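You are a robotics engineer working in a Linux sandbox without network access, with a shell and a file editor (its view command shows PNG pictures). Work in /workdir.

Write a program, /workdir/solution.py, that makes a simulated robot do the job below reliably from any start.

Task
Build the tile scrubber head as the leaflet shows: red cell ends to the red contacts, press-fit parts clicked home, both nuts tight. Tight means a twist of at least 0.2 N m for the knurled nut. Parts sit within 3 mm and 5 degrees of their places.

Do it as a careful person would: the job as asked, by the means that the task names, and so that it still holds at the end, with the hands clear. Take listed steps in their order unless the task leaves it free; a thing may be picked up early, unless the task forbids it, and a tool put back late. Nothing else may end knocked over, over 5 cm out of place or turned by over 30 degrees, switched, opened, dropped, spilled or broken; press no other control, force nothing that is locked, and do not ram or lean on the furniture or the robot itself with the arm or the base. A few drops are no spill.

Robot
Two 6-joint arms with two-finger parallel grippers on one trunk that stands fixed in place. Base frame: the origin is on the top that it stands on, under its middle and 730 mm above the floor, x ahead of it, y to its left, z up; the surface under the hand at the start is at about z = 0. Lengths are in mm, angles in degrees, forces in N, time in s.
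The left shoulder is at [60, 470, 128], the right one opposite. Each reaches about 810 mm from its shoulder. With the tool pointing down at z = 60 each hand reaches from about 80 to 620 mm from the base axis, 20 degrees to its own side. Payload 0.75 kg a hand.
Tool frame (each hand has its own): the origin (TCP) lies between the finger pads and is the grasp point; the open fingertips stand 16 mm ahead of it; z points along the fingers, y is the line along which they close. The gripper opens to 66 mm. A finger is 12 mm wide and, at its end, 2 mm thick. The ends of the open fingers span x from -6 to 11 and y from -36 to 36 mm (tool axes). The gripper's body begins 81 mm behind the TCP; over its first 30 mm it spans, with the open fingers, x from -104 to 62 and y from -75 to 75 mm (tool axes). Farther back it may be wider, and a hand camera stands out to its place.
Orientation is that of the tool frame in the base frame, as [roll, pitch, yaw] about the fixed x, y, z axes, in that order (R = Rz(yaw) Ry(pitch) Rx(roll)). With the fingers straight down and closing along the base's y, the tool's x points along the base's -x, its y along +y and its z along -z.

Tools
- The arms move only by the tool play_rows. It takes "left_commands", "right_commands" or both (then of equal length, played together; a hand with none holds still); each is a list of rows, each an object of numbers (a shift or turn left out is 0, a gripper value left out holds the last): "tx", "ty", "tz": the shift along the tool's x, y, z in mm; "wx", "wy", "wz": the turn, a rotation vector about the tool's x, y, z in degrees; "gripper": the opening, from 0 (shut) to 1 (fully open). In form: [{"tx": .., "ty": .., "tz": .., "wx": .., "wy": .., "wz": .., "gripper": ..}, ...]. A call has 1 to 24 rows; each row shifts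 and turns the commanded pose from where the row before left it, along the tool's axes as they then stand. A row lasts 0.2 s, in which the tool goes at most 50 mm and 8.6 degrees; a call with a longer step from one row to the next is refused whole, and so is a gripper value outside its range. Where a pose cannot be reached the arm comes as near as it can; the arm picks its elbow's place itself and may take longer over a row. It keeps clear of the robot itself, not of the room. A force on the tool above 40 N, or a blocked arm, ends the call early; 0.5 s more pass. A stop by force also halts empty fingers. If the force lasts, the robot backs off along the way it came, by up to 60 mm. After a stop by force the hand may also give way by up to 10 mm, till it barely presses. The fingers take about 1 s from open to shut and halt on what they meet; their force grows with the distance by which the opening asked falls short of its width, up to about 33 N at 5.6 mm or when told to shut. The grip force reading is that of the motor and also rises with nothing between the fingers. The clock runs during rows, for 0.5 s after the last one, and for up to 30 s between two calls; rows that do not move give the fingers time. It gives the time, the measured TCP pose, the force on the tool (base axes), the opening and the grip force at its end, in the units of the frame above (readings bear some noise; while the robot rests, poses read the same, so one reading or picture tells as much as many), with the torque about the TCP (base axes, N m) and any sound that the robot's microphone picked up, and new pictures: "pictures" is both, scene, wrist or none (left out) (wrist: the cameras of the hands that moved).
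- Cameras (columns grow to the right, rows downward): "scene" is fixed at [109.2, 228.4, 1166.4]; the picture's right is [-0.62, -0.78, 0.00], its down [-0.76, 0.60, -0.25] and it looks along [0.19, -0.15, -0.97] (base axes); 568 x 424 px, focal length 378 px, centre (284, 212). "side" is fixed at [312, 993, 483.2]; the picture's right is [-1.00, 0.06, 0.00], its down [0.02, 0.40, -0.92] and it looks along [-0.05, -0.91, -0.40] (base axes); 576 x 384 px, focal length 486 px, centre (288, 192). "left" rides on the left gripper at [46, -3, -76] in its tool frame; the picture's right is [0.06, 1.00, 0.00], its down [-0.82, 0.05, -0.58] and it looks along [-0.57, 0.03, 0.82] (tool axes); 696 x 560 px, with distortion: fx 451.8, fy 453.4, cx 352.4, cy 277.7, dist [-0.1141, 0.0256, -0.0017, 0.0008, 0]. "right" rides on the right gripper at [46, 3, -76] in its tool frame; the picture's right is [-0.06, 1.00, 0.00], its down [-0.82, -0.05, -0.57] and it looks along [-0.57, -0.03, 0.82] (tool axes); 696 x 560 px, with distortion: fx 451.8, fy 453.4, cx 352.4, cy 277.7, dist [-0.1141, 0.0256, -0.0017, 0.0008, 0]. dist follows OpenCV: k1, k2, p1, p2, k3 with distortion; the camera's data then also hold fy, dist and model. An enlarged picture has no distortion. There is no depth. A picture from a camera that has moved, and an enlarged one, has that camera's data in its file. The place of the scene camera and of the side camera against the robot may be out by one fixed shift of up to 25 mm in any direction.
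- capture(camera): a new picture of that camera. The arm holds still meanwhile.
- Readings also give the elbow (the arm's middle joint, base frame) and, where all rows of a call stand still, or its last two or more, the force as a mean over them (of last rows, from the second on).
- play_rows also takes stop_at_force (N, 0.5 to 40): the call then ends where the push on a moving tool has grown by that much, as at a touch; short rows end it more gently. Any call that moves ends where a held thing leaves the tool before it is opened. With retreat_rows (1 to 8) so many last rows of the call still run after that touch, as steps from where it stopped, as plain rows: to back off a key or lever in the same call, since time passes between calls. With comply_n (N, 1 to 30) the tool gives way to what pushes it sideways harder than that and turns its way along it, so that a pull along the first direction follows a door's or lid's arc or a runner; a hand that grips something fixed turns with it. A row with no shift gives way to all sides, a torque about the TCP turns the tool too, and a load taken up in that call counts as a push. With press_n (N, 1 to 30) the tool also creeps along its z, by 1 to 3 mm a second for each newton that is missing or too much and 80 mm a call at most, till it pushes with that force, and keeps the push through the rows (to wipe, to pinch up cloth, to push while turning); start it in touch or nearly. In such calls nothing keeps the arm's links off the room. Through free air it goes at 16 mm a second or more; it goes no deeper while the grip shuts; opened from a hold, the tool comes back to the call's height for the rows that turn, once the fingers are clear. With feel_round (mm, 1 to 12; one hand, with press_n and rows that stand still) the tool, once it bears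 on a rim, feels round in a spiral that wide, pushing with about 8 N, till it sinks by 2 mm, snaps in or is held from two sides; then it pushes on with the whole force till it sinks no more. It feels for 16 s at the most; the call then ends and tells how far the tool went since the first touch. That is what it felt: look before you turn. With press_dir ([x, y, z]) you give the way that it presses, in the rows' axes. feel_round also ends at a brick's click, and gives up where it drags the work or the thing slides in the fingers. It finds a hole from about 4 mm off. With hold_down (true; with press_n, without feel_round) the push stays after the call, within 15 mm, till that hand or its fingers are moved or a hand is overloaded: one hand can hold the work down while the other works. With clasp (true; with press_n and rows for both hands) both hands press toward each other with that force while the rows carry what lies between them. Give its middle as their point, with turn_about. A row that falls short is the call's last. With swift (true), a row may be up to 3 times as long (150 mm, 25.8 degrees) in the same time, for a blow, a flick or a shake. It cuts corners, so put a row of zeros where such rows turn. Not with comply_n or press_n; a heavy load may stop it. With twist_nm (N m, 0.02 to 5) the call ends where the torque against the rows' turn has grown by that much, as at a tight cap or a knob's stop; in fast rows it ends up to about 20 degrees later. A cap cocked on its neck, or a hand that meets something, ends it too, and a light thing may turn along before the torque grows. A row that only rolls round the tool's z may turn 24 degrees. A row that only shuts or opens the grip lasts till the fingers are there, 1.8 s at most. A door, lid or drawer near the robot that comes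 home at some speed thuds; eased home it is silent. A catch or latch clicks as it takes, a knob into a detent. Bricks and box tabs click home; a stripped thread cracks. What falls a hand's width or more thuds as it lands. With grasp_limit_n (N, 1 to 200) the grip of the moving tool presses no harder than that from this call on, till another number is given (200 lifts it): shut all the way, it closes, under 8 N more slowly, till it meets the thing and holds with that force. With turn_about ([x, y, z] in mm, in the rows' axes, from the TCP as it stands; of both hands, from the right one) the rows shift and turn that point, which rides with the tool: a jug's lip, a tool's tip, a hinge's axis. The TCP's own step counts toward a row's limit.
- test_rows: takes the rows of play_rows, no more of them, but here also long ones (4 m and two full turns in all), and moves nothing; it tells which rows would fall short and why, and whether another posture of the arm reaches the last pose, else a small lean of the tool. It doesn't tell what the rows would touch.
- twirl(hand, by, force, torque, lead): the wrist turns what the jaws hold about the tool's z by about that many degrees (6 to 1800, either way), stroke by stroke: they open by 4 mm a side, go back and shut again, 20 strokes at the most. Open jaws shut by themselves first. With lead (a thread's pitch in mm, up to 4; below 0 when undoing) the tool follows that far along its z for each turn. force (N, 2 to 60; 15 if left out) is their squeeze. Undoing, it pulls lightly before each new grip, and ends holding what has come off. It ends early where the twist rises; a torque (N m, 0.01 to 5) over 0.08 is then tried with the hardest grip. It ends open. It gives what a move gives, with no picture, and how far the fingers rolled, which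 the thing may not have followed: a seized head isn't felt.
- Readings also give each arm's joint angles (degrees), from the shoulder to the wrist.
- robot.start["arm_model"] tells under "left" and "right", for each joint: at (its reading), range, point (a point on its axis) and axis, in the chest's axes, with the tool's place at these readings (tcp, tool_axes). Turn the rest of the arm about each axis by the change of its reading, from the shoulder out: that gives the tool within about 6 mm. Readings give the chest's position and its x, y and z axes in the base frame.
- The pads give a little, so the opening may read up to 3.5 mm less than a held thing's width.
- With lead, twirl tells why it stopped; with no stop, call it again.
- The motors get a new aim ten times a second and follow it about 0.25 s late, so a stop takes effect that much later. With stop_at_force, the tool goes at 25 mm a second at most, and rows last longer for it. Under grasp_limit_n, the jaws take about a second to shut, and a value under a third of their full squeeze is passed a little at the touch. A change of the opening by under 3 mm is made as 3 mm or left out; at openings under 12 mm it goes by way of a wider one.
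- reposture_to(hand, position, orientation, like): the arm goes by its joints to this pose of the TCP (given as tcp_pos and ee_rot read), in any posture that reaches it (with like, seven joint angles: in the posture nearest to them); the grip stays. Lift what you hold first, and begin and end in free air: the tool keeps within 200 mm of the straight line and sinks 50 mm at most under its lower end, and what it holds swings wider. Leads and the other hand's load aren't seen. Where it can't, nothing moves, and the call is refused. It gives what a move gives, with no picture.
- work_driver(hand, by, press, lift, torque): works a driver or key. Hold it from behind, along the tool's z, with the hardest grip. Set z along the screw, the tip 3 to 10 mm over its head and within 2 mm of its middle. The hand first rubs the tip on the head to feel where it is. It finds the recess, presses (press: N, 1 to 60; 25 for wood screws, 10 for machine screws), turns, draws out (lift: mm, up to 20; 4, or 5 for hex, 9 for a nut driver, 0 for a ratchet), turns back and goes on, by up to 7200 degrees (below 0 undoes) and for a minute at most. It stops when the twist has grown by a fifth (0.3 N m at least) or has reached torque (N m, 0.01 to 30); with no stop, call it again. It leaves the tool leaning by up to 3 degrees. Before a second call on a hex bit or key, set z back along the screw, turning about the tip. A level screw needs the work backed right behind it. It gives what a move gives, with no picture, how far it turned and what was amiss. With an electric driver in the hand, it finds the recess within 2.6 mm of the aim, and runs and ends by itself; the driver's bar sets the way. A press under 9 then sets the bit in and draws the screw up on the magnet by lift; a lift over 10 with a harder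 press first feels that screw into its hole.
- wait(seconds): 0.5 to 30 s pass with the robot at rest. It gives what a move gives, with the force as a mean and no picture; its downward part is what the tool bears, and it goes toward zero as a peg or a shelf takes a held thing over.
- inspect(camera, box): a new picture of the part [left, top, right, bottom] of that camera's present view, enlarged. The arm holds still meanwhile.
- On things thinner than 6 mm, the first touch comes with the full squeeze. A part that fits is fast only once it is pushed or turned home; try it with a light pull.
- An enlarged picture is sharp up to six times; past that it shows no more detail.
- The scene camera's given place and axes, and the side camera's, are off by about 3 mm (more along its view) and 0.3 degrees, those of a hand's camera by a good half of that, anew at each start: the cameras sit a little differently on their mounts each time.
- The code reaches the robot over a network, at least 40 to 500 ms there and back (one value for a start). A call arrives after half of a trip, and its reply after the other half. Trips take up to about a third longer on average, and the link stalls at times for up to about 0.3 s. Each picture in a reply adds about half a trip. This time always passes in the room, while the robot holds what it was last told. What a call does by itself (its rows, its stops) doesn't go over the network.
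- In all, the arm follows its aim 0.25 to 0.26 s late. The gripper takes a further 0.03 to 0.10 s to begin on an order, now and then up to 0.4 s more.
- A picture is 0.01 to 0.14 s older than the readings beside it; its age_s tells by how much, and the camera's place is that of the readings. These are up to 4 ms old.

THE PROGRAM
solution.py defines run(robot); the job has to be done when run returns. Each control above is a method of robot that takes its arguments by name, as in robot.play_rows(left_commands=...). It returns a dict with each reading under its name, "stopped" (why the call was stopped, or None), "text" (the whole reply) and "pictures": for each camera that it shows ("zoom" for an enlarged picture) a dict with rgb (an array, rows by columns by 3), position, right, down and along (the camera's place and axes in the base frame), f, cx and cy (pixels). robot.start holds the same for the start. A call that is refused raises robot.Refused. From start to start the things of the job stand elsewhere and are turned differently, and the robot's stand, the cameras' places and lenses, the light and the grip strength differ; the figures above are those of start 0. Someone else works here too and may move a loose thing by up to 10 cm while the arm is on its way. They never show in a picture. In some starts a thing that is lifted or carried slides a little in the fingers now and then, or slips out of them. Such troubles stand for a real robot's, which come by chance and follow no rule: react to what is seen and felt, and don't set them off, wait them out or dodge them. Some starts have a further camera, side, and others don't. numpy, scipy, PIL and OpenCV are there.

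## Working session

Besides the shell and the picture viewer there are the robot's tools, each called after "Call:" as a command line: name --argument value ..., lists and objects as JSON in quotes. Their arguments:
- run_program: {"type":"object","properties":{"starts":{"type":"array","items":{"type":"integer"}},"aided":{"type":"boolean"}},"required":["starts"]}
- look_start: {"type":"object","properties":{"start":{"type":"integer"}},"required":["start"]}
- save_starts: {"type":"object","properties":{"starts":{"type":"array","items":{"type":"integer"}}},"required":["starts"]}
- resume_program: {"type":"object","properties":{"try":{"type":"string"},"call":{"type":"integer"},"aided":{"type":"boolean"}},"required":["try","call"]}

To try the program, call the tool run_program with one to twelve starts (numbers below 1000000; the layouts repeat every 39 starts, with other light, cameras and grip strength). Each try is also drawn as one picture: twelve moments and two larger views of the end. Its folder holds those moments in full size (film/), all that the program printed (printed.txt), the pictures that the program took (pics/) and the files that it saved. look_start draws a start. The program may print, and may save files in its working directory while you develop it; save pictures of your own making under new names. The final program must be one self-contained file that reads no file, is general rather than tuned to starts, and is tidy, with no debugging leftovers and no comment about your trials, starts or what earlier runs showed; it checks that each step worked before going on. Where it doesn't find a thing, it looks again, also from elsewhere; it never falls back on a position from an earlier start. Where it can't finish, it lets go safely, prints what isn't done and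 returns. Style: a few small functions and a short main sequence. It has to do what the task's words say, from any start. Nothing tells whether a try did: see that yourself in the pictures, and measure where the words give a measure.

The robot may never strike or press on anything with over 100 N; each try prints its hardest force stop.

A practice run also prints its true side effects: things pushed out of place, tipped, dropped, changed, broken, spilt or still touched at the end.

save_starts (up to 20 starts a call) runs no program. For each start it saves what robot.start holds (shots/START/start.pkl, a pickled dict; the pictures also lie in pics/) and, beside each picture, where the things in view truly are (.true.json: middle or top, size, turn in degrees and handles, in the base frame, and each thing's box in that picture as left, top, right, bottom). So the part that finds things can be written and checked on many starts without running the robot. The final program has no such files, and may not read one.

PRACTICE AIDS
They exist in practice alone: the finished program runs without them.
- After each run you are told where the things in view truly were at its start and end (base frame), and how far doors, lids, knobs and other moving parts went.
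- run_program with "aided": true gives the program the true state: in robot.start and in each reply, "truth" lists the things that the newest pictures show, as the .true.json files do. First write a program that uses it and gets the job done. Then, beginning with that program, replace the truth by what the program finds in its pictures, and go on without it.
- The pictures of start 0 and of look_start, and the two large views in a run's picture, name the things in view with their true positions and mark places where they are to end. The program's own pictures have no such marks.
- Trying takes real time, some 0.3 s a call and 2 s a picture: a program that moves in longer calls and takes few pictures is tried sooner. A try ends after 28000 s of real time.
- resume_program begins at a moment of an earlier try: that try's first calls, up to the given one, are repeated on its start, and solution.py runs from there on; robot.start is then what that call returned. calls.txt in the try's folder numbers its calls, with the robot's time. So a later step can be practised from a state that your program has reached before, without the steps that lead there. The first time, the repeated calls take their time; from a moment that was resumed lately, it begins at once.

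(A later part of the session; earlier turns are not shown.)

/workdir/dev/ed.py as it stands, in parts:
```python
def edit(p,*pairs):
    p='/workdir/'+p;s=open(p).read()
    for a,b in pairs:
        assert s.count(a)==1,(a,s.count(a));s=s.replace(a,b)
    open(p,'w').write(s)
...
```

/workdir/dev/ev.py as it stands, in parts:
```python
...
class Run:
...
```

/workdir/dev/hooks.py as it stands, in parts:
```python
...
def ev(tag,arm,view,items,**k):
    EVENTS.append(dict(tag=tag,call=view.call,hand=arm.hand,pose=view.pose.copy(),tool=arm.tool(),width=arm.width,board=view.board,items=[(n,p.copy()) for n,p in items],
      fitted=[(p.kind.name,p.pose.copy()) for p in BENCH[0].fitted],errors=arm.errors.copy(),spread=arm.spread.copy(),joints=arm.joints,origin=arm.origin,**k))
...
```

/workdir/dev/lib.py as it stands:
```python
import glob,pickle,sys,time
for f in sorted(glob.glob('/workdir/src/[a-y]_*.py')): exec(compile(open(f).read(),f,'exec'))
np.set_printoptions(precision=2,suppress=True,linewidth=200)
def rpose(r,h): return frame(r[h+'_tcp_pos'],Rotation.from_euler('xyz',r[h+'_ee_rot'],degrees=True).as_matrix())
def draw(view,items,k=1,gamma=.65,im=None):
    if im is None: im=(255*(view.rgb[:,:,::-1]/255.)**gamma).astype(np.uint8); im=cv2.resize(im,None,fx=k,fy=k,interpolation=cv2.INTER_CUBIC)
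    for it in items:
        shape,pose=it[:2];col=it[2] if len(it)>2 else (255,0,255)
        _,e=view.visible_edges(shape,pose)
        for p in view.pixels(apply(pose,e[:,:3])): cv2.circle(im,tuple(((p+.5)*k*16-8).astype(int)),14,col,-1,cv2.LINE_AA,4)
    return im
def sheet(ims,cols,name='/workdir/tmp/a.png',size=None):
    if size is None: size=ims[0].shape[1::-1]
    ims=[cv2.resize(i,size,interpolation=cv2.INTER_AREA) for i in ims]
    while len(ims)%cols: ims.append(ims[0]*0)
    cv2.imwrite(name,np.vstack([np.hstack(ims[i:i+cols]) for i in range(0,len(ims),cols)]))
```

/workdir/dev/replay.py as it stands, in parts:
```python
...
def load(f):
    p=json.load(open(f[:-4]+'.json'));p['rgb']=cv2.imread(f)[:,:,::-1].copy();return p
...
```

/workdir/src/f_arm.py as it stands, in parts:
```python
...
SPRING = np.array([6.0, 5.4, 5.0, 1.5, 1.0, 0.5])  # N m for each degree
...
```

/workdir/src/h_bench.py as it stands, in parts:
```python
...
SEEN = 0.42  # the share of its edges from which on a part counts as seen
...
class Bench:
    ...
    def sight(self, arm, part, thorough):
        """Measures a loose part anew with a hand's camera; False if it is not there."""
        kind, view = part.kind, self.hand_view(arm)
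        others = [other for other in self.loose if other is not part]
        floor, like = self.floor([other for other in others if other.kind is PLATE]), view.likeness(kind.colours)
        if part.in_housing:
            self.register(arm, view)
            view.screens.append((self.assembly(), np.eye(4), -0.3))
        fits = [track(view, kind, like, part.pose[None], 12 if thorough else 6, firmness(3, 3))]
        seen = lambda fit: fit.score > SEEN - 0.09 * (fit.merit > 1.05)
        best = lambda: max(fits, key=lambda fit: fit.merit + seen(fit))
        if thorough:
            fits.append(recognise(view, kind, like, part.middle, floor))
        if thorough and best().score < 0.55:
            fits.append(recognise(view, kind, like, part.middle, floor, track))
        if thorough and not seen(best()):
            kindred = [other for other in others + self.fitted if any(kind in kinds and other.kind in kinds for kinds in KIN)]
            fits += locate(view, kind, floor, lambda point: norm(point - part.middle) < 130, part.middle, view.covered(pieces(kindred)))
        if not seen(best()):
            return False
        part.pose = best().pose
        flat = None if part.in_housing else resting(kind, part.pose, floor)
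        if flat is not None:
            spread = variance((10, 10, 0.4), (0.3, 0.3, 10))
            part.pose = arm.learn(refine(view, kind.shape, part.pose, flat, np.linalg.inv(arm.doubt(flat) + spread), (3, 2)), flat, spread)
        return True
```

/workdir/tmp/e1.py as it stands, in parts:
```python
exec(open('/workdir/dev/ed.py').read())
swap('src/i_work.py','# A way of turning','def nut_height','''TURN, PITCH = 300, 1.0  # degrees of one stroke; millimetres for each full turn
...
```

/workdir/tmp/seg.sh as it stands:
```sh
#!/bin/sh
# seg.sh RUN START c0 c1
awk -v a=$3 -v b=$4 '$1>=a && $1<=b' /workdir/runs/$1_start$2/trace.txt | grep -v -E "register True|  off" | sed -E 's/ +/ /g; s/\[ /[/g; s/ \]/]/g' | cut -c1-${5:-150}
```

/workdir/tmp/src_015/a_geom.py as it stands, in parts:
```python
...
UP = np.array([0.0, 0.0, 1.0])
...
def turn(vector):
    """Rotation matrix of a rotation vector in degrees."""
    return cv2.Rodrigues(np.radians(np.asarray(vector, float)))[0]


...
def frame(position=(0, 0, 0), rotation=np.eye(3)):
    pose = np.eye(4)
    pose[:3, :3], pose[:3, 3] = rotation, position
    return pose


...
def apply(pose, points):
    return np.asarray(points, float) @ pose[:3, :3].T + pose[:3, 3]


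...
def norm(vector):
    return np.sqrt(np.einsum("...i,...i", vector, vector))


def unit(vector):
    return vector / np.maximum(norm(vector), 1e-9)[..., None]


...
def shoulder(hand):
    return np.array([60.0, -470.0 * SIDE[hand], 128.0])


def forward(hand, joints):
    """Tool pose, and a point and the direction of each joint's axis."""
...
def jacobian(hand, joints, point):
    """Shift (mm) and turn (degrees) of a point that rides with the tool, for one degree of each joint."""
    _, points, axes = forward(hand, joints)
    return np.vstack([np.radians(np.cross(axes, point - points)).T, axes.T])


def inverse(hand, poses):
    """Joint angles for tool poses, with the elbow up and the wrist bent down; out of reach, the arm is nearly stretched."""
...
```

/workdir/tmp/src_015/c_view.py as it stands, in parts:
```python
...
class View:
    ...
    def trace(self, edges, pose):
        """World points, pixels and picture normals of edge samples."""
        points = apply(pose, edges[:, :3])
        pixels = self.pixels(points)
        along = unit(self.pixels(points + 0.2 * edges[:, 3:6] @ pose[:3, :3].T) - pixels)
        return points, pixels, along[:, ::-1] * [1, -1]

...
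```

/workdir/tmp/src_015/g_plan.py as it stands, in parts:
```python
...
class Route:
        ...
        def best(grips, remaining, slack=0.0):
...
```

```bash
cd /workdir && grep -H " sight " runs/01[345]_start*/trace.txt | sed -E 's/runs.(...)_start([0-9]+).trace.txt: */\1:\2:/; s/ +/ /g' | awk '{for(i=1;i<=NF;i++) if($i ~ /^m-?[0-9]/){m=substr($i,2)+0; if(m<1.08) print}}' | cut -c1-125 | head -50;  grep -h " sight " runs/01[345]_start*/trace.txt | wc -l
```

```text
013:0:30 96.5 sight drive gear False m-0.24 s0.07 tilt 0 [ 63.7 175. 25. ] moved [0. 0. 0.] turned 0 arm [0. 0. 0. 0. 0. 0.]
013:0:86 248.2 sight sole plate True m0.92 s0.66 tilt 0 [-126.4 370.2 11.6] moved [ 0.6 -0.4 -0. ] turned 0 arm [ 0.1 -0.6 -0
013:0:168 489.2 sight brush ring True T m1.07 s0.49 tilt 0 [ 83.2 -215.7 14.8] moved [1.6 0.9 0.3] turned 0 arm [ 0.2 -0.7 -4
013:0:169 493.0 sight brush ring True m0.77 s0.50 tilt 0 [ 82.3 -215.6 14.7] moved [-0.9 0.2 -0.1] turned 0 arm [-0.5 -0.6 -2
013:1:75 202.0 sight sole plate True m1.05 s0.75 tilt 0 [-127.3 369.4 11.6] moved [ 0.3 -0.9 0. ] turned -0 arm [-0. -0.8 -0.
013:1:304 804.8 sight brush ring True T m0.99 s0.44 tilt 0 [ 0.3 61.7 72.6] moved [ 0.4 0.7 -13.7] turned -1 arm [0. 0. 0. 0.
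013:1:305 811.1 sight brush ring True m0.80 s0.47 tilt 6 [-0.2 62.7 76.7] moved [-0.6 1. 4.1] turned 6 arm [-1. 0.8 3.9 -0. -
013:1:334 880.1 sight brush ring True T m0.86 s0.55 tilt 5 [-0.3 62.1 76.3] moved [-0.1 2.3 -8.8] turned 4 arm [-0.1 0.2 2.4 
013:1:335 884.7 sight brush ring True m0.92 s0.53 tilt 6 [ 0.3 62. 74.4] moved [ 0.6 -0. -1.9] turned 1 arm [0. 0. 0. 0. 0. 0
013:13:163 500.5 sight sole plate True m1.03 s0.74 tilt 0 [-58.9 303.7 11.6] moved [ 0. -0.7 0. ] turned 0 arm [-0. -0.4 -0.4
013:13:252 702.2 sight sole plate True m1.03 s0.73 tilt 0 [-59.5 304.5 11.6] moved [-0.6 0.2 0.1] turned -0 arm [-0.2 0.1 -0.
013:2:61 184.6 sight sole plate True m1.01 s0.72 tilt 0 [-56.6 304.7 11.7] moved [ 0.1 -0. -0.2] turned 0 arm [-0.2 -0.5 -1.1
013:3:70 190.8 sight sole plate True m0.93 s0.69 tilt 0 [-146.4 325.8 11.7] moved [ 0.5 -0.6 0. ] turned 0 arm [ 0.1 -0.6 -0.
013:4:136 388.2 sight cell True m1.04 s0.56 tilt 86 [-122.7 56. 13.4] moved [-0.5 1.5 0.5] turned -4 arm [0. 0. 0. 0. 0. 0.]
014:10:29 102.3 sight fuse False m-0.51 s0.08 tilt 90 [-34.7 156.4 7. ] moved [0. 0. 0.] turned 0 arm [0. 0. 0. 0. 0. 0.]
014:10:131 405.3 sight cell True m1.07 s0.57 tilt 86 [-122.5 58.1 13.1] moved [-0.6 1.1 0.3] turned -4 arm [0. 0. 0. 0. 0. 0.
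014:10:170 504.4 sight cell True m1.03 s0.58 tilt 90 [-122.3 60.5 13.1] moved [0.5 0.9 3.4] turned 4 arm [-0. 0.1 -0.1 0. 0. 
014:11:175 479.1 sight cell True m1.07 s0.59 tilt 90 [-122.6 59.6 13.1] moved [-0.6 1. 3.6] turned 4 arm [-0. 0.1 -0.2 0. 0. 
014:11:287 771.4 sight sole plate True m0.97 s0.69 tilt 0 [-116.7 380.2 11.6] moved [ 0.6 -0.6 -0.1] turned 0 arm [ 0.2 -0.7 
014:11:465 1317.8 sight brush ring True m1.02 s0.46 tilt 0 [ 80.9 -213.9 14.7] moved [-0.1 -0. -0. ] turned 0 arm [-0.4 0.4 -
014:11:512 1456.3 sight brush ring True m0.92 s0.50 tilt 0 [ 107.9 -411. 14.8] moved [ 0.2 -0.3 -0.1] turned -0 arm [-0.9 -0.
014:12:62 194.3 sight motor True T m1.01 s0.48 tilt 90 [129.7 428. 14. ] moved [ 1. -3.2 -0. ] turned 0 arm [ 0.3 -0. 0.4 -0.
014:12:63 200.0 sight motor True m1.04 s0.53 tilt 90 [129.4 427.8 14. ] moved [-0.2 -0.1 0.1] turned 0 arm [ 0.2 -0.3 -0.7 -0
014:12:75 233.6 sight motor True T m1.04 s0.67 tilt 90 [-198.3 -53.2 -3. ] moved [13.7 6.8 0. ] turned 0 arm [-0. -0.1 -0.3 -
014:12:77 244.5 sight motor True m0.91 s0.46 tilt 90 [-199.7 -53.8 -3. ] moved [-1.5 -0.6 0. ] turned -0 arm [-0.2 -0.1 0.1 -
014:12:88 271.3 sight motor True T m1.03 s0.67 tilt 90 [-211.9 -58.9 -3.1] moved [ 0.1 1.1 -0.1] turned 0 arm [-0.3 0. -0.4 0
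014:12:131 381.2 sight cell True m1.07 s0.60 tilt 90 [-122.4 59.3 13.1] moved [0.3 1.1 3.8] turned 4 arm [-0. 0.1 0. 0. -0. -
014:12:304 852.1 sight sole plate True m1.00 s0.71 tilt 0 [-137.7 287.6 11.7] moved [ 0.1 -0.5 0. ] turned 0 arm [-0.4 -0.5 -
014:12:458 1347.0 sight brush ring True m0.78 s0.50 tilt 0 [ 102.3 -383.2 14.7] moved [ 0.8 -0.2 0.1] turned -0 arm [-0.6 -0.
014:12:493 1434.8 sight brush ring True m0.77 s0.51 tilt 0 [ 101.2 -382.6 14.7] moved [ 1. -0.1 0.1] turned -0 arm [-0.3 -0.3
014:14:67 217.4 sight fuse False m-0.75 s0.06 tilt 90 [133.8 18.1 6.9] moved [0. 0. 0.] turned 0 arm [0. 0. 0. 0. 0. 0.]
014:14:288 772.5 sight sole plate True m1.00 s0.71 tilt 0 [-57.8 306.5 11.7] moved [ 0.3 1.6 -0.1] turned -0 arm [-0.1 0.5 -0
014:14:296 791.5 sight sole plate False T m0.59 s0.34 tilt 0 [-212. 90. -5.5] moved [0. 0. 0.] turned 0 arm [0. 0. 0. 0. 0. 0
014:14:314 842.1 sight sole plate True m1.05 s0.75 tilt 11 [-213.2 91.8 11.6] moved [ 0.1 -0. 0.2] turned -0 arm [0. 0. 0. 0.
014:16:199 510.9 sight sole plate True m1.02 s0.73 tilt 0 [-72.2 389.6 11.8] moved [ 0.2 -0.4 -0.1] turned 0 arm [ 0.2 -0.6 -
014:17:252 750.8 sight pinion False m-0.87 s0.06 tilt 0 [160. 371.9 8. ] moved [0. 0. 0.] turned 0 arm [0. 0. 0. 0. 0. 0.]
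014:17:320 931.8 sight sole plate True m1.01 s0.71 tilt 0 [-95.9 311.5 11.6] moved [ 0.1 -0.7 -0.1] turned 0 arm [ 0.2 -0.5 -
014:17:356 1026.3 sight sole plate True m1.01 s0.71 tilt 0 [-96.4 311.6 11.6] moved [-0. -0.5 -0.1] turned 0 arm [ 0.2 -0.3 -
014:18:224 596.1 sight sole plate True m1.00 s0.74 tilt 0 [-118. 358.8 11.9] moved [ 0.6 0.4 -0.1] turned 0 arm [-0.4 0.1 -1.
014:19:228 673.9 sight sole plate True m1.06 s0.75 tilt 0 [-142.4 240.7 11.8] moved [-0.2 -0.1 0. ] turned 0 arm [-0.5 -0.4 -
014:19:396 1265.1 sight brush ring True m1.00 s0.47 tilt 0 [ 80.5 -214.3 14.6] moved [-0.4 -0.9 -0. ] turned -0 arm [-0.3 0.2
014:7:106 354.1 sight fuse False m-0.35 s0.16 tilt 0 [102.6 93.6 13. ] moved [0. 0. 0.] turned 0 arm [0. 0. 0. 0. 0. 0.]
014:8:30 79.6 sight fuse False m-0.47 s0.08 tilt 0 [130.1 70.6 13.1] moved [0. 0. 0.] turned 0 arm [0. 0. 0. 0. 0. 0.]
014:8:223 665.7 sight sole plate True m0.98 s0.70 tilt 0 [-127.8 318.7 11.7] moved [ 0. -0. 0.1] turned 0 arm [ 0. -0.2 -0.5 
015:10:68 204.2 sight sole plate True m1.07 s0.75 tilt 0 [-122.1 355.7 11.6] moved [ 0.2 -0.6 -0.1] turned 0 arm [ 0.1 -0.7 -
015:13:262 757.1 sight cell True m1.06 s0.56 tilt 90 [-122. -59.2 13.2] moved [-0. -1. 5.] turned -4 arm [ 0.1 0.4 0.1 0.1 -0
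015:13:272 786.6 sight pinion True T m0.97 s0.43 tilt 90 [57.9 76.3 49.9] moved [4.8 0.6 3.5] turned 0 arm [ 2. -0.4 0. -0. -
015:13:273 797.5 sight pinion True T m0.75 s0.58 tilt 116 [58. 71.4 48.5] moved [ 0.1 -4.9 -1.4] turned 26 arm [-0.3 0.4 1. 0
015:13:291 849.1 sight pinion True T m0.58 s0.48 tilt 90 [56.1 74.6 51. ] moved [-1.8 3.2 2.5] turned -26 arm [ 0.9 0.5 1. 0.
015:13:292 857.3 sight pinion False m0.27 s0.30 tilt 90 [56.1 74.6 51. ] moved [0. 0. 0.] turned 0 arm [ 1.2 0.1 1.6 0.2 -0.3
745
```

```bash
cd /workdir && python3 - <<'E'
exec(open('/workdir/dev/ed.py').read())
edit('src/h_bench.py',("seen = lambda fit: fit.score > SEEN - 0.09 * (fit.merit > 1.05)","seen = lambda fit: fit.score > SEEN - 0.09 * (fit.merit > 1.05) and fit.merit > 0.75 * thorough"),
("        if thorough and not seen(best()):","        if thorough and (best().merit < 1 or not seen(best())):"))
E
tmp/seg.sh 015 1 168 202 150 | grep -v -E "SETBACK in dip|fingers|flipped" | head -60; python3 - <<'E'
import pickle,numpy as np
L=pickle.load(open('/workdir/runs/015_start1/log.pkl','rb'))
last=None
for c in range(110,len(L['calls'])):
    n,k,r=L['calls'][c-1];T=[(t['name'][:6],t['centre'],t.get('tilt')) for t in r.get('truth',[]) if t['name'] in('pinion','motor') or 'pinion' in t['name']]
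    if T and T!=last and c>165: print(c,T)
    last=T or last
E
```

```text
 168 423.2 let go None w15.8
 168 423.2 hold s0.65 e44 slid [-0.7 0.2 0.1 -0.5 -1.6 0.1] at [119.1 424.4 20.5] ax [-1.5 -0.1] F [0.6 1. -9.] w15.8
 168 423.2 place SEAT tooltilt 14 q [55. 51. 40. -3. 77. 14.]
 169 427.5 hold s0.67 e47 slid [0.4 -0. -0.3 0.3 1.3 -0.1] at [27.5 19.5 60.2] ax [0.6 -0.2] F [-4.9 7.7 1.4] w15.8
 170 429.9 stroke from [0.3 1.9 3.] to [0.7 -0.3 -4.7] [0.8 0.7 0.2]
 170 429.9 hold s0.65 e47 slid [0.2 -0. -0.3 -0.1 0.6 0.] at [27.8 17.6 52.9] ax [0.8 -0.9] F [5.3 -7.5 5.3] w15.8
 171 432.6 stroke from [0.7 -0. -4.3] to [-0.3 0.1 -2.6] [-0.1 0.1 -0.1]
 171 432.6 hold s0.65 e36 slid [-0. 0. 0.6 -0.1 1.3 0.] at [27.1 17.8 53.9] ax [0.7 -0.6] F [3.9 -5.2 5.6] w15.1
 171 432.6 lined up h 1.7
 172 435.0 dip 9.7 push 2 went [0.2 -0.1 -10.1] F [-12.6 16.6 -1.3]
 172 435.0 hold s0.62 e31 slid [0. 0. -0.1 -0.1 -0. 0.] at [27.4 17.8 43.7] ax [0.9 -1.2] F [-12.6 16.6 -1.3] w15.1
 173 436.3 dip 1.0 push 9 went [0.1 0.2 -1.7] F [-4.7 7.4 7.5]
 174 437.3 dip 1.0 push 15 went [-0. 0.1 -0.2] F [-7.4 10.5 10.9]
 175 438.3 dip 1.0 push 21 went [-0.2 0.2 -0.3] F [5.1 -6.4 18.1]
 176 439.3 dip 1.0 push 27 went [-0.8 0.8 -1.3] F [9.3 -13.4 23.1]
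 177 440.5 dip 1.0 push 15 went [-0. -0. -0.2] F [10.4 -13.8 19.5]
 178 441.8 STOPPED stopped in row 3 (left hand): the force on the tool passed its limit at 44 N (the readings
 179 443.0 dip 1.0 push 15 went [-0.1 0.1 0.] F [13.9 -19.8 14.5]
 180 444.0 STOPPED stopped in row 3 (left hand): the force on the tool passed its limit at 40 N (the readings
 181 447.0 let go 22 w22.1
 181 447.0 SEEN s0.55 e47 [0.4 0.2 0.2 0.1 -0.7 0.]
 181 447.0 TAMP
 187 463.6 stroke from [3.9 -0.8 10.2] to [-0.6 -1. -3.2] [-0.3 0.3 -0.1]
 188 465.4 stroke from [-0.6 -1. -3.2] to [-0.9 -0.7 -3.9] [-0.2 0.2 0.]
 189 467.2 stroke from [-0.9 -0.7 -3.9] to [-0.4 0.2 -1.8] [0. 0. 0.]
 190 468.8 dip 7.2 push 2 went [-0.4 -0.5 -4.1] F [-15.4 -20.5 -2.1]
 191 469.8 dip 1.0 push 9 went [-0.2 -0.3 -0.2] F [-12.2 -13.7 3.2]
 192 470.8 dip 1.0 push 15 went [-0.3 -0.1 -0.2] F [-7.4 -7.3 11.3]
 193 471.8 dip 1.0 push 21 went [-0.1 -0.1 -0.1] F [4.3 5.7 19.2]
 194 472.9 STOPPED stopped in row 2 (right hand): the force on the tool passed its limit at 40 N (the reading
 195 474.1 dip 1.0 push 15 went [-0.1 -0.6 -0.3] F [-2.2 -3. 7.]
 196 475.2 STOPPED stopped in row 3 (right hand): the force on the tool passed its limit at 40 N (the reading
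 197 476.4 dip 1.0 push 15 went [-0.8 -1.2 0.] F [-14.9 -17.8 0.5]
 198 477.6 STOPPED stopped in row 3 (right hand): the force on the tool passed its limit at 40 N (the reading
 199 479.9 let go None w0.0
168 [('motor', [421.0, -27.0, 46.0], 0), ('pinion', [512.0, 381.0, 46.0], 0)]
169 [('motor', [421.0, -27.0, 46.0], 0), ('pinion', [421.0, -25.0, 85.0], 1)]
170 [('motor', [421.0, -27.0, 46.0], 0), ('pinion', [422.0, -27.0, 78.0], 1)]
171 [('motor', [421.0, -27.0, 46.0], 0), ('pinion', [421.0, -26.0, 79.0], 2)]
172 [('motor', [421.0, -27.0, 46.0], 0), ('pinion', [421.0, -26.0, 69.0], 2)]
173 [('motor', [421.0, -27.0, 46.0], 0), ('pinion', [421.0, -26.0, 68.0], 2)]
174 [('motor', [421.0, -27.0, 46.0], 0), ('pinion', [421.0, -26.0, 67.0], 1)]
175 [('motor', [421.0, -26.0, 46.0], 0), ('pinion', [421.0, -26.0, 67.0], 0)]
178 [('motor', [421.0, -26.0, 46.0], 0), ('pinion', [421.0, -26.0, 68.0], 0)]
179 [('motor', [421.0, -26.0, 46.0], 0), ('pinion', [421.0, -26.0, 67.0], 0)]
180 [('motor', [421.0, -26.0, 46.0], 0), ('pinion', [421.0, -26.0, 68.0], 0)]
190 [('motor', [421.0, -26.0, 46.0], 0), ('pinion', [421.0, -26.0, 68.0], 2)]
191 [('motor', [421.0, -26.0, 46.0], 0), ('pinion', [421.0, -26.0, 68.0], 3)]
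192 [('motor', [421.0, -26.0, 46.0], 0), ('pinion', [421.0, -26.0, 67.0], 5)]
194 [('motor', [421.0, -26.0, 46.0], 0), ('pinion', [421.0, -26.0, 67.0], 1)]
195 [('motor', [421.0, -26.0, 46.0], 0), ('pinion', [421.0, -26.0, 68.0], 4)]
196 [('motor', [421.0, -26.0, 46.0], 0), ('pinion', [421.0, -27.0, 68.0], 5)]
199 [('motor', [421.0, -26.0, 46.0], 0), ('pinion', [421.0, -26.0, 68.0], 0)]
```

```bash
cd /workdir && ls runs/015_start1/ | head -20; grep -h -i "hardest" -r runs/015_start1/*.txt | head -3; for r in 014 015; do for d in runs/${r}_start*; do awk -v d=$d '/ PART /{p=$5} /HEARD snap/{s=1} / dip /{ if(s&&$3=="dip"){printf "%s:%s ",substr(p,1,4),$6; s=0} else if(s&&$3=="SETBACK"){printf "%s:STOP ",substr(p,1,4); s=0} } END{print " <" substr(d,6)}' $d/trace.txt; done; done | cut -c1-170; python3 - <<'E'
import pickle,numpy as np
L=pickle.load(open('/workdir/runs/015_start1/log.pkl','rb'))
for c in (178,180,196):
    n,k,r=L['calls'][c-1];print(c,[round(x['tz'],1) for x in (k.get('left_commands') or k.get('right_commands'))],r['time']-L['calls'][c-2][2]['time'],r['stopped'])
E
```

```text
calls.txt
film
film.png
log.pkl
pics
printed.txt
scene_15.png
solution.py
trace.txt
fuse:21 cont:21 cell:9 idle:2 pini:27  <014_start10
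fuse:27 cont:STOP cell:2 idle:2 pini:15 knur:2 brus:27 brus:27  <014_start11
fuse:21 cont:21 cell:2 cell:21 pini:18 knur:2 brus:15 brus:15  <014_start12
fuse:27 cont:21 moto:20 cell:9 cell:9 pini:15  <014_start14
 <014_start15
fuse:15 cont:27 cell:2 cell:9 pini:21 knur:2  <014_start16
fuse:40 cont:STOP cell:9 cell:9 pini:9 knur:2  <014_start17
fuse:27 cont:STOP cell:2 cell:9 pini:15  <014_start18
fuse:15 cont:27 cell:9 idle:2 pini:15 knur:2 brus:21 brus:21  <014_start19
 <014_start7
fuse:27 cont:27 cell:15 cell:9 pini:15  <014_start8
fuse:21 cont:15 moto:21 cell:15 pini:2  <015_start1
 <015_start10
cont:27 moto:15 cell:9  <015_start13
 <015_start14
fuse:15 cont:15 moto:27 cell:15 cell:15 pini:STOP  <015_start15
 <015_start16
 <015_start17
 <015_start18
cont:STOP cell:2 cell:15  <015_start3
fuse:21 cont:21 moto:21 cell:9 cell:15 pini:15  <015_start5
fuse:27 cont:21 moto:15 cell:15 cell:15 pini:21  <015_start7
 <015_start8
178 [38.0, 10.2, 0.5] 1.3000000000000114 stopped in row 3 (left hand): the force on the tool passed its limit at 44 N (the readings are from after the stop); the commanded pose is now the measured one
180 [26.8, 28.1, 14.3, 0.5] 1.0 stopped in row 3 (left hand): the force on the tool passed its limit at 40 N (the readings are from after the stop); the commanded pose is now the measured one
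196 [35.3, 9.4, 0.5] 1.099999999999966 stopped in row 3 (right hand): the force on the tool passed its limit at 40 N (the readings are from after the stop); the commanded pose is now the measured oneawk: fatal: cannot open file `runs/014_start13/trace.txt' for reading: No such file or directory
```

```bash
cd /workdir && grep -E "HEARD| PART " runs/015_start1/trace.txt | cut -c1-80 | tail -12; for s in 015_start15 015_start7 015_start5 014_start10 014_start17 014_start16; do python3 - $s <<'E'
import pickle,numpy as np,sys
L=pickle.load(open('/workdir/runs/%s/log.pkl'%sys.argv[1],'rb'))
tr=open('/workdir/runs/%s/trace.txt'%sys.argv[1]).read().split('\n');c0=[int(l.split()[0]) for l in tr if ' PART 7 ' in l][0]
c1=[int(l.split()[0]) for l in tr if 'HEARD snap' in l and int(l.split()[0])>c0][0]
o=[]
for c in range(c1-5,c1+2):
    n,k,r=L['calls'][c-1];T={t['name'][:3]:(t['centre'][2],t.get('tilt')) for t in r.get('truth',[]) if t['name'] in('pinion','motor')};h='left' if 'left_commands' in k else 'right'
    o.append('%s%s/%s F%.0f'%('*'*(c==c1),T.get('pin'),T.get('mot',[0])[0],r[h+'_contact_force'][2]))
print(sys.argv[1],' '.join(o))
E
done
```

```text
  25   74.3 PART 0 fuse cpu 29
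  68  178.5 HEARD snap
  69  181.5 PART 1 control module cpu 36
 104  260.9 HEARD snap
 105  263.2 PART 2 motor cpu 40
 127  321.5 HEARD snap
 128  324.1 PART 3 cell cpu 45
 146  365.6 HEARD snap
 147  368.4 PART 4 cell cpu 49
 159  399.0 HEARD snap
 160  402.2 PART 7 pinion cpu 52
015_start15 (68.0, 0)/46.0 F5 (67.0, 1)/46.0 F2 (67.0, 3)/46.0 F10 (67.0, 4)/46.0 F14 (67.0, 5)/46.0 F15 *(66.0, 0)/46.0 F-3 (66.0, 0)/46.0 F-6
015_start7 (81.0, 1)/46.0 F0 (75.0, 1)/46.0 F8 (67.0, 5)/46.0 F6 (68.0, 5)/46.0 F6 (67.0, 4)/46.0 F22 *(66.0, 1)/46.0 F23 (66.0, 0)/46.0 F-6
015_start5 (68.0, 0)/46.0 F-1 (68.0, 0)/46.0 F1 (68.0, 0)/46.0 F2 (67.0, 0)/46.0 F17 (67.0, 3)/46.0 F16 *(66.0, 2)/46.0 F14 (66.0, 0)/46.0 F-7
014_start10 (76.0, 1)/47.0 F-1 (69.0, 0)/47.0 F0 (68.0, 1)/47.0 F13 (68.0, 1)/47.0 F16 (68.0, 2)/46.0 F20 *(66.0, 2)/46.0 F24 (66.0, 0)/46.0 F-2
014_start17 (87.0, 2)/47.0 F-4 (82.0, 1)/47.0 F-5 (83.0, 2)/47.0 F1 (84.0, 1)/47.0 F-5 (69.0, 1)/47.0 F-3 *(67.0, 1)/47.0 F15 (68.0, 0)/47.0 F-5
014_start16 (85.0, 2)/47.0 F2 (82.0, 1)/47.0 F-0 (69.0, 1)/47.0 F-1 (68.0, 1)/47.0 F11 (68.0, 1)/47.0 F14 *(67.0, 1)/47.0 F25 (68.0, 0)/47.0 F-6
```

```bash
cd /workdir && cat > tmp/t9.py <<'E'
__name__='x'
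exec(open('/workdir/dev/ev.py').read())
D=[]
for name in ['015:%d'%s for s in (1,3,5,7,13,15)]+['014:%d'%s for s in (11,12,19)]:
    R=Run(name);T={}
    for j,(n,k,r) in enumerate(R.calls):
        if n=='reposture_to': T[k['hand']]=frame(k['position'],Rotation.from_euler('xyz',k['orientation'],degrees=True).as_matrix())
        if n!='play_rows': continue
        if r['stopped']: T={};continue
        for h in list(T):
            if h+'_commands' not in k: continue
            for row in k[h+'_commands']: T[h]=T[h]@frame([row.get(a,0) for a in('tx','ty','tz')],turn(np.array([row.get(a,0) for a in('wx','wy','wz')])))
            q=inverse(h,rpose(r,h));D.append((name,j+1,h,q,inverse(h,T[h])-q,np.array(r[h+'_contact_force']),np.array(r[h+'_moment'])))
P=[(a,b) for a,b in zip(D,D[1:]) if a[:1]==b[:1] and b[1]==a[1]+1 and norm(a[3]-b[3])<1.5 and (b[5][2]>9 or a[5][2]>9)]
print(len(P))
for mode in ('wrist','tcp','tcp6'):
    X=[];Y=[]
    for a,b in P:
        Tt=forward(a[2],b[3])[0];pt=Tt[:3,3] if mode!='wrist' else None
        if mode=='wrist':
            J=jacobian(a[2],b[3],Tt[:3,3]);l=norm(J[:3,4])*57.3;pt=apply(Tt,(0,0,-l))
        J=jacobian(a[2],b[3],pt);tau=-math.degrees(1e-3)*(b[5]-a[5])@J[:3]
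        if mode=='tcp6': tau-=(b[6]-a[6])@J[3:]
        X.append(b[4]-a[4]);Y.append(tau)
    X,Y=np.array(X),np.array(Y);k=(X*Y).sum(0)/(X*X).sum(0);print(mode,'K',k,'res',(Y-k*X).std(0),'sd',Y.std(0))
print(l)
# absolute: lead at zero reading
X=np.array([d[4]+(math.degrees(1e-3)*d[5]@jacobian(d[2],d[3],forward(d[2],d[3])[0][:3,3])[:3]+d[6]@jacobian(d[2],d[3],forward(d[2],d[3])[0][:3,3])[3:])/SPRING for d in D]);print(X.mean(0),X.std(0))
E
python3 tmp/t9.py
```

```text
243
wrist K [ 2.15  2.83  2.8  -0.    0.    0.  ] res [0.5  1.43 2.13 0.   0.   0.  ] sd [0.57 2.37 2.29 0.   0.   0.  ]
tcp K [ 2.58  2.44  5.96  0.57 -0.32  0.  ] res [0.98 4.22 5.03 0.34 3.56 0.  ] sd [1.03 4.21 5.52 0.36 3.57 0.  ]
tcp6 K [2.44 2.48 5.8  0.63 0.01 0.07] res [0.9  3.87 4.67 0.31 3.22 0.06] sd [0.95 3.87 5.15 0.34 3.22 0.06]
200.01473227855007
[ 0.02 -0.83 -0.3  -0.    0.5   0.02] [0.18 0.86 0.7  0.25 2.52 0.27]
```

```bash
cd /workdir && cat >> tmp/t9.py <<'E'
print()
for name,c0,c1 in (('015:1',171,177),('015:1',189,193),('015:3',130,136),('015:7',60,66),('015:15',230,237)):
    for d in D:
        if d[0]==name and c0<=d[1]<=c1:
            h=d[2];Tt=forward(h,d[3])[0];rad=unit((Tt[:3,3]-shoulder(h))*(1,1,0));tan=np.cross(UP,rad)
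            print(d[1],'q',d[3][1:5].round(2),'lead',d[4][:5].round(2),'Fr %.1f Ft %.1f Fz %.1f Mt %.2f'%(d[5]@rad,d[5]@tan,d[5][2],d[6]@tan))
    print()
E
python3 tmp/t9.py | tail -42 | cut -c1-130
```

```text
tcp K [ 2.58  2.44  5.96  0.57 -0.32  0.  ] res [0.98 4.22 5.03 0.34 3.56 0.  ] sd [1.03 4.21 5.52 0.36 3.57 0.  ]
tcp6 K [2.44 2.48 5.8  0.63 0.01 0.07] res [0.9  3.87 4.67 0.31 3.22 0.06] sd [0.95 3.87 5.15 0.34 3.22 0.06]
200.01473227855007
[ 0.02 -0.83 -0.3  -0.    0.5   0.02] [0.18 0.86 0.7  0.25 2.52 0.27]

171 q [47.65 43.12 -3.59 74.04] lead [ 0.16 -0.3  -0.74 -0.24  0.4 ] Fr 6.5 Ft 0.1 Fz 5.6 Mt 0.35
172 q [48.64 43.07 -3.63 73.83] lead [ 0.   -0.22 -0.18  0.05  0.37] Fr -20.8 Ft -0.4 Fz -1.3 Mt -0.43
173 q [48.82 43.04 -3.46 73.84] lead [ 0.07  0.58  0.31 -0.12  0.53] Fr -8.7 Ft 0.6 Fz 7.5 Mt -0.23
174 q [48.91 42.89 -3.43 74.  ] lead [0.01 1.36 0.84 0.05 0.73] Fr -12.8 Ft 0.2 Fz 10.9 Mt -0.52
175 q [48.9  42.95 -3.29 74.02] lead [ 0.03  2.15  1.07 -0.02  1.18] Fr 8.2 Ft 0.3 Fz 18.1 Mt -0.56
176 q [48.9  43.15 -3.33 74.13] lead [-0.03  2.83  1.34  0.17  1.42] Fr 16.3 Ft -0.4 Fz 23.1 Mt -0.42
177 q [49.13 42.71 -3.27 74.53] lead [0.01 1.21 1.13 0.02 0.46] Fr 17.3 Ft 0.3 Fz 19.5 Mt 0.20

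189 q [45.04 45.5   0.33 83.46] lead [-0.02 -0.77 -0.13  0.04 -0.34] Fr -25.4 Ft -0.3 Fz -5.1 Mt -0.31
190 q [45.65 45.1   0.34 83.94] lead [ 0.01 -0.28  0.11  0.03 -0.44] Fr -25.6 Ft -1.1 Fz -2.1 Mt -0.26
191 q [45.67 45.1   0.34 84.02] lead [0.   0.45 0.17 0.04 0.11] Fr -18.3 Ft 0.7 Fz 3.2 Mt -0.36
192 q [45.72 45.04  0.34 84.13] lead [-0.02  1.06  0.61  0.04  0.21] Fr -10.3 Ft 1.1 Fz 11.3 Mt -0.31
193 q [45.69 45.11  0.33 84.09] lead [-0.01  1.77  0.87  0.05  0.49] Fr 7.1 Ft 0.3 Fz 19.2 Mt 0.05

130 q [44.98 44.9   0.88 86.26] lead [-0.14 -0.48 -0.45 -0.21  0.32] Fr -10.4 Ft -0.1 Fz -0.8 Mt -0.26
131 q [45.51 45.19  0.8  85.84] lead [ 0.    0.11 -0.55  0.03  0.53] Fr -8.3 Ft 0.3 Fz 5.5 Mt -0.37
132 q [45.65 44.85  0.71 86.25] lead [ 0.03  0.42  0.53  0.04 -0.16] Fr -8.9 Ft -0.4 Fz 8.7 Mt -0.34
133 q [45.77 45.11  0.66 86.68] lead [ 0.07  1.09  0.31  0.01 -0.07] Fr -4.5 Ft -0.4 Fz 13.5 Mt 0.26
134 q [46.08 44.72  0.77 86.96] lead [ 0.02  1.53  1.33 -0.14  0.15] Fr -16.4 Ft 1.3 Fz 13.8 Mt -0.58
135 q [46.06 44.76  0.67 86.93] lead [-0.04  2.49  1.27  0.07  0.53] Fr -1.8 Ft -0.0 Fz 21.2 Mt -0.55
136 q [46.08 44.75  0.77 86.92] lead [ 0.04  1.18  0.57 -0.14  0.32] Fr -15.8 Ft 0.1 Fz 10.8 Mt -0.47

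60 q [42.96 53.3   4.15 86.99] lead [-0.03 -0.45 -0.82  0.53  0.08] Fr -5.8 Ft -0.8 Fz 2.3 Mt 0.37
61 q [43.08 53.45  4.23 86.79] lead [ 0.03  0.73 -0.55 -0.04  0.26] Fr -16.0 Ft 0.4 Fz 6.4 Mt -0.20
62 q [42.92 54.66  4.73 85.42] lead [-0.07  1.06 -0.73 -0.12  0.51] Fr 19.3 Ft 0.1 Fz 17.6 Mt 0.62
63 q [42.85 54.78  4.66 85.3 ] lead [-0.02  0.71 -0.13  0.01  0.06] Fr 19.6 Ft -1.6 Fz 18.7 Mt 0.66
64 q [42.77 54.96  4.74 85.13] lead [ 0.04  1.31  0.15 -0.21  0.  ] Fr 11.5 Ft -0.1 Fz 21.3 Mt 0.57
65 q [42.48 55.48  4.75 84.6 ] lead [-0.    2.09  0.14 -0.22  0.26] Fr 6.4 Ft -0.3 Fz 23.9 Mt 0.47

230 q [ 29.26  82.35 -28.69  45.97] lead [-0.08  0.18 -0.04 -0.11  0.18] Fr -1.7 Ft 0.6 Fz 6.8 Mt 0.20
231 q [ 29.67  83.44 -30.28  44.26] lead [-0.17 -0.05  0.37  0.42 -0.2 ] Fr 6.4 Ft -2.3 Fz 13.1 Mt 0.33
232 q [ 29.67  83.57 -30.74  44.24] lead [-0.14  0.58  0.23  0.78  0.47] Fr 5.8 Ft -1.1 Fz 12.6 Mt 0.09
233 q [ 29.71  83.54 -30.81  44.34] lead [-0.09  1.16  0.82  0.72  0.64] Fr 8.6 Ft -0.3 Fz 15.4 Mt -0.22
234 q [ 29.74  83.62 -31.26  44.33] lead [-0.14  1.78  1.14  1.42  1.03] Fr 4.5 Ft 0.6 Fz 18.2 Mt -0.38
235 q [ 29.78  83.6  -31.33  44.38] lead [-0.09  2.39  1.66  1.39  1.25] Fr 11.5 Ft -0.0 Fz 22.4 Mt -0.44
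236 q [ 29.78  83.61 -31.57  44.49] lead [-0.1   1.2   0.78  0.9   0.6 ] Fr 8.4 Ft -0.6 Fz 15.2 Mt -0.09
```

```bash
cd /workdir && cat > tmp/t10.py <<'E'
exec(open('/workdir/tmp/t9.py').read().split("P=[")[0])
P=[(a,b) for a,b in zip(D,D[1:]) if a[:1]==b[:1] and b[1]==a[1]+1 and norm(a[3]-b[3])<1.2 and (b[5][2]>9 or a[5][2]>9)]
def tq(d):
    Tt=forward(d[2],d[3])[0];J=jacobian(d[2],d[3],apply(Tt,(0,0,-200)));return -math.degrees(1e-3)*d[5]@J[:3]
def tq2(d):
    Tt=forward(d[2],d[3])[0];J=jacobian(d[2],d[3],Tt[:3,3]);return -math.degrees(1e-3)*d[5]@J[:3]-d[6]@J[3:]
for f in (tq,tq2):
  for j in (1,2):
    X=np.array([np.r_[b[4][[1,2,4]],1] for a,b in P]);Y=np.array([f(b)[j] for a,b in P]);k=np.linalg.lstsq(X,Y,rcond=None)[0];print('abs',j,k,(Y-X@k).std(),Y.std())
    X=np.array([np.r_[(b[4]-a[4])[[1,2,4]],(b[3]-a[3])[[1,2,4]],f(a)[1:3],1] for a,b in P]);Y=np.array([f(b)[j]-f(a)[j] for a,b in P]);k=np.linalg.lstsq(X,Y,rcond=None)[0];print('dif',j,k,(Y-X@k).std(),Y.std())
def rz_(d):
    Tt=forward(d[2],d[3])[0];rad=unit((Tt[:3,3]-shoulder(d[2]))*(1,1,0));return np.array([d[5]@rad,d[5][2]])
Q=[(a,b) for a,b in P if b[3][2]<62];print(len(Q))
for j in (0,1):
    X=np.array([np.r_[(b[4]-a[4])[[1,2,4]],(b[3]-a[3])[[1,2,4]],rz_(a),1] for a,b in Q]);Y=np.array([rz_(b)[j]-rz_(a)[j] for a,b in Q]);k=np.linalg.lstsq(X,Y,rcond=None)[0];print('F',j,k,(Y-X@k).std(),Y.std())
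    X=np.array([np.r_[b[4][[1,2,4]],1] for a,b in Q]);Y=np.array([rz_(b)[j] for a,b in Q]);k=np.linalg.lstsq(X,Y,rcond=None)[0];print('Fabs',j,k,(Y-X@k).std(),Y.std())
E
python3 tmp/t10.py | cut -c1-170
```

```text
abs 1 [ 3.31  0.54 -2.39  4.77] 0.8995265929937423 2.6755134842059958
dif 1 [ 2.88  0.72 -1.85  0.19  0.67  0.35 -0.05 -0.14  1.08] 0.9167991687245667 2.2837638821290107
abs 2 [ 1.38  1.05 -0.13  2.92] 1.502102407333054 2.1754573265251844
dif 2 [ 0.93  1.77 -0.26 -0.29  3.46  1.35  0.35 -0.87  1.28] 1.4762187389305774 2.2567645962314025
abs 1 [2.43 1.85 0.48 5.45] 2.3811057507995335 3.826880156908695
dif 1 [ 1.87  3.28  0.13 -0.2   5.41  2.7   0.19 -0.69  2.05] 2.3917313285941035 3.811192161054494
abs 2 [0.5  2.37 2.73 3.59] 3.3170079226452036 4.174564076291118
dif 2 [-0.05  4.27  1.65 -0.7   8.31  3.88  0.44 -1.13  2.19] 3.281894374829981 5.123914812758354
154
F 0 [-6.66  8.53  9.51 -2.76 18.79  3.67 -0.88 -0.28  8.28] 11.479182774906066 20.33065633889438
Fabs 0 [-3.76  1.48 11.79  5.73] 12.054009870113594 12.905144433916778
F 1 [ 3.85  4.14 -1.18  0.03  6.55  1.1  -0.25 -0.17  3.53] 4.127125953002421 6.7687445798849115
Fabs 1 [ 5.12  1.29 -1.59 10.85] 4.28252164938089 6.440951119516486
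```

```bash
cd /workdir && head -20 src/a_geom.py && grep -n "sounds\|\.clicked" src/*.py dev/*.py | cut -c1-170
```

```text
"""Builds the tile scrubber head with two soft arms, guided by model fits in the camera pictures."""
import collections
import functools
import itertools
import math

import cv2
import numpy as np
from scipy.optimize import linear_sum_assignment
from scipy.spatial import ConvexHull, cKDTree
from scipy.spatial.transform import Rotation

# ---------------------------------------------------------------- poses and arm kinematics

UP = np.array([0.0, 0.0, 1.0])
SIDE = {"left": -1, "right": 1}
UPPER_ARM, ELBOW_OFFSET, FOREARM, WRIST_TO_TCP = 300.0, 60.0, 300.0, 200.0


def turn(vector):
src/d_parts.py:146:        self.part, self.tried, self.clicked = None, False, False
src/f_arm.py:95:        self.astray, self.sounds = True, ""
src/f_arm.py:108:        self.sounds += str(reply.get("heard") or "")
src/f_arm.py:112:        """Whether something has clicked home, and not come out again, since the sounds were last cleared."""
src/f_arm.py:113:        return self.sounds.rfind("snap") > self.sounds.rfind("pop")
src/f_arm.py:269:        for push in itertools.takewhile(lambda _: not self.clicked, (9, 15, 21, 27, 15, 48, 15, 62)):
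src/i_work.py:186:        return arm.clicked or miss[2] < -1.5 or norm(miss[:2]) < seat.play
src/i_work.py:211:        if height > enough and not arm.clicked:
src/i_work.py:215:            if height > max(last - 2, enough) and not arm.clicked:
src/i_work.py:254:    part, arm.sounds, seat.tried = arm.load, "", True
src/i_work.py:260:        if not arm.clicked:
src/i_work.py:262:    if arm.clicked:
src/i_work.py:263:        part.pose, seat.part, seat.clicked = seat.pose, part, True
src/i_work.py:306:    arm.sounds = ""
src/i_work.py:310:    part = None if arm.clicked or shaft else seen_at(bench, bench.overlook(top, 190), seat, np.arange(0, seat.depth + 2, 2))
src/i_work.py:311:    if arm.clicked or shaft or part and (part.pose - seat.pose)[2, 3] < 2:
src/i_work.py:312:        seat.part.pose, seat.clicked = seat.pose, True
src/z_main.py:10:    if seat.clicks and not seat.clicked:
dev/fake.py:46:    a.dip(1,9,look=False);a.sounds+='snap'
dev/x_press.py:2:    if bench.seats.index(seat) in (2,5,8) and not arm.clicked:
dev/x_press.py:5:                if not arm.clicked: arm.dip(0.5,push);say('  TRIAL',seat.kind.name,push,arm.reply[arm.hand+'_contact_force'])
```

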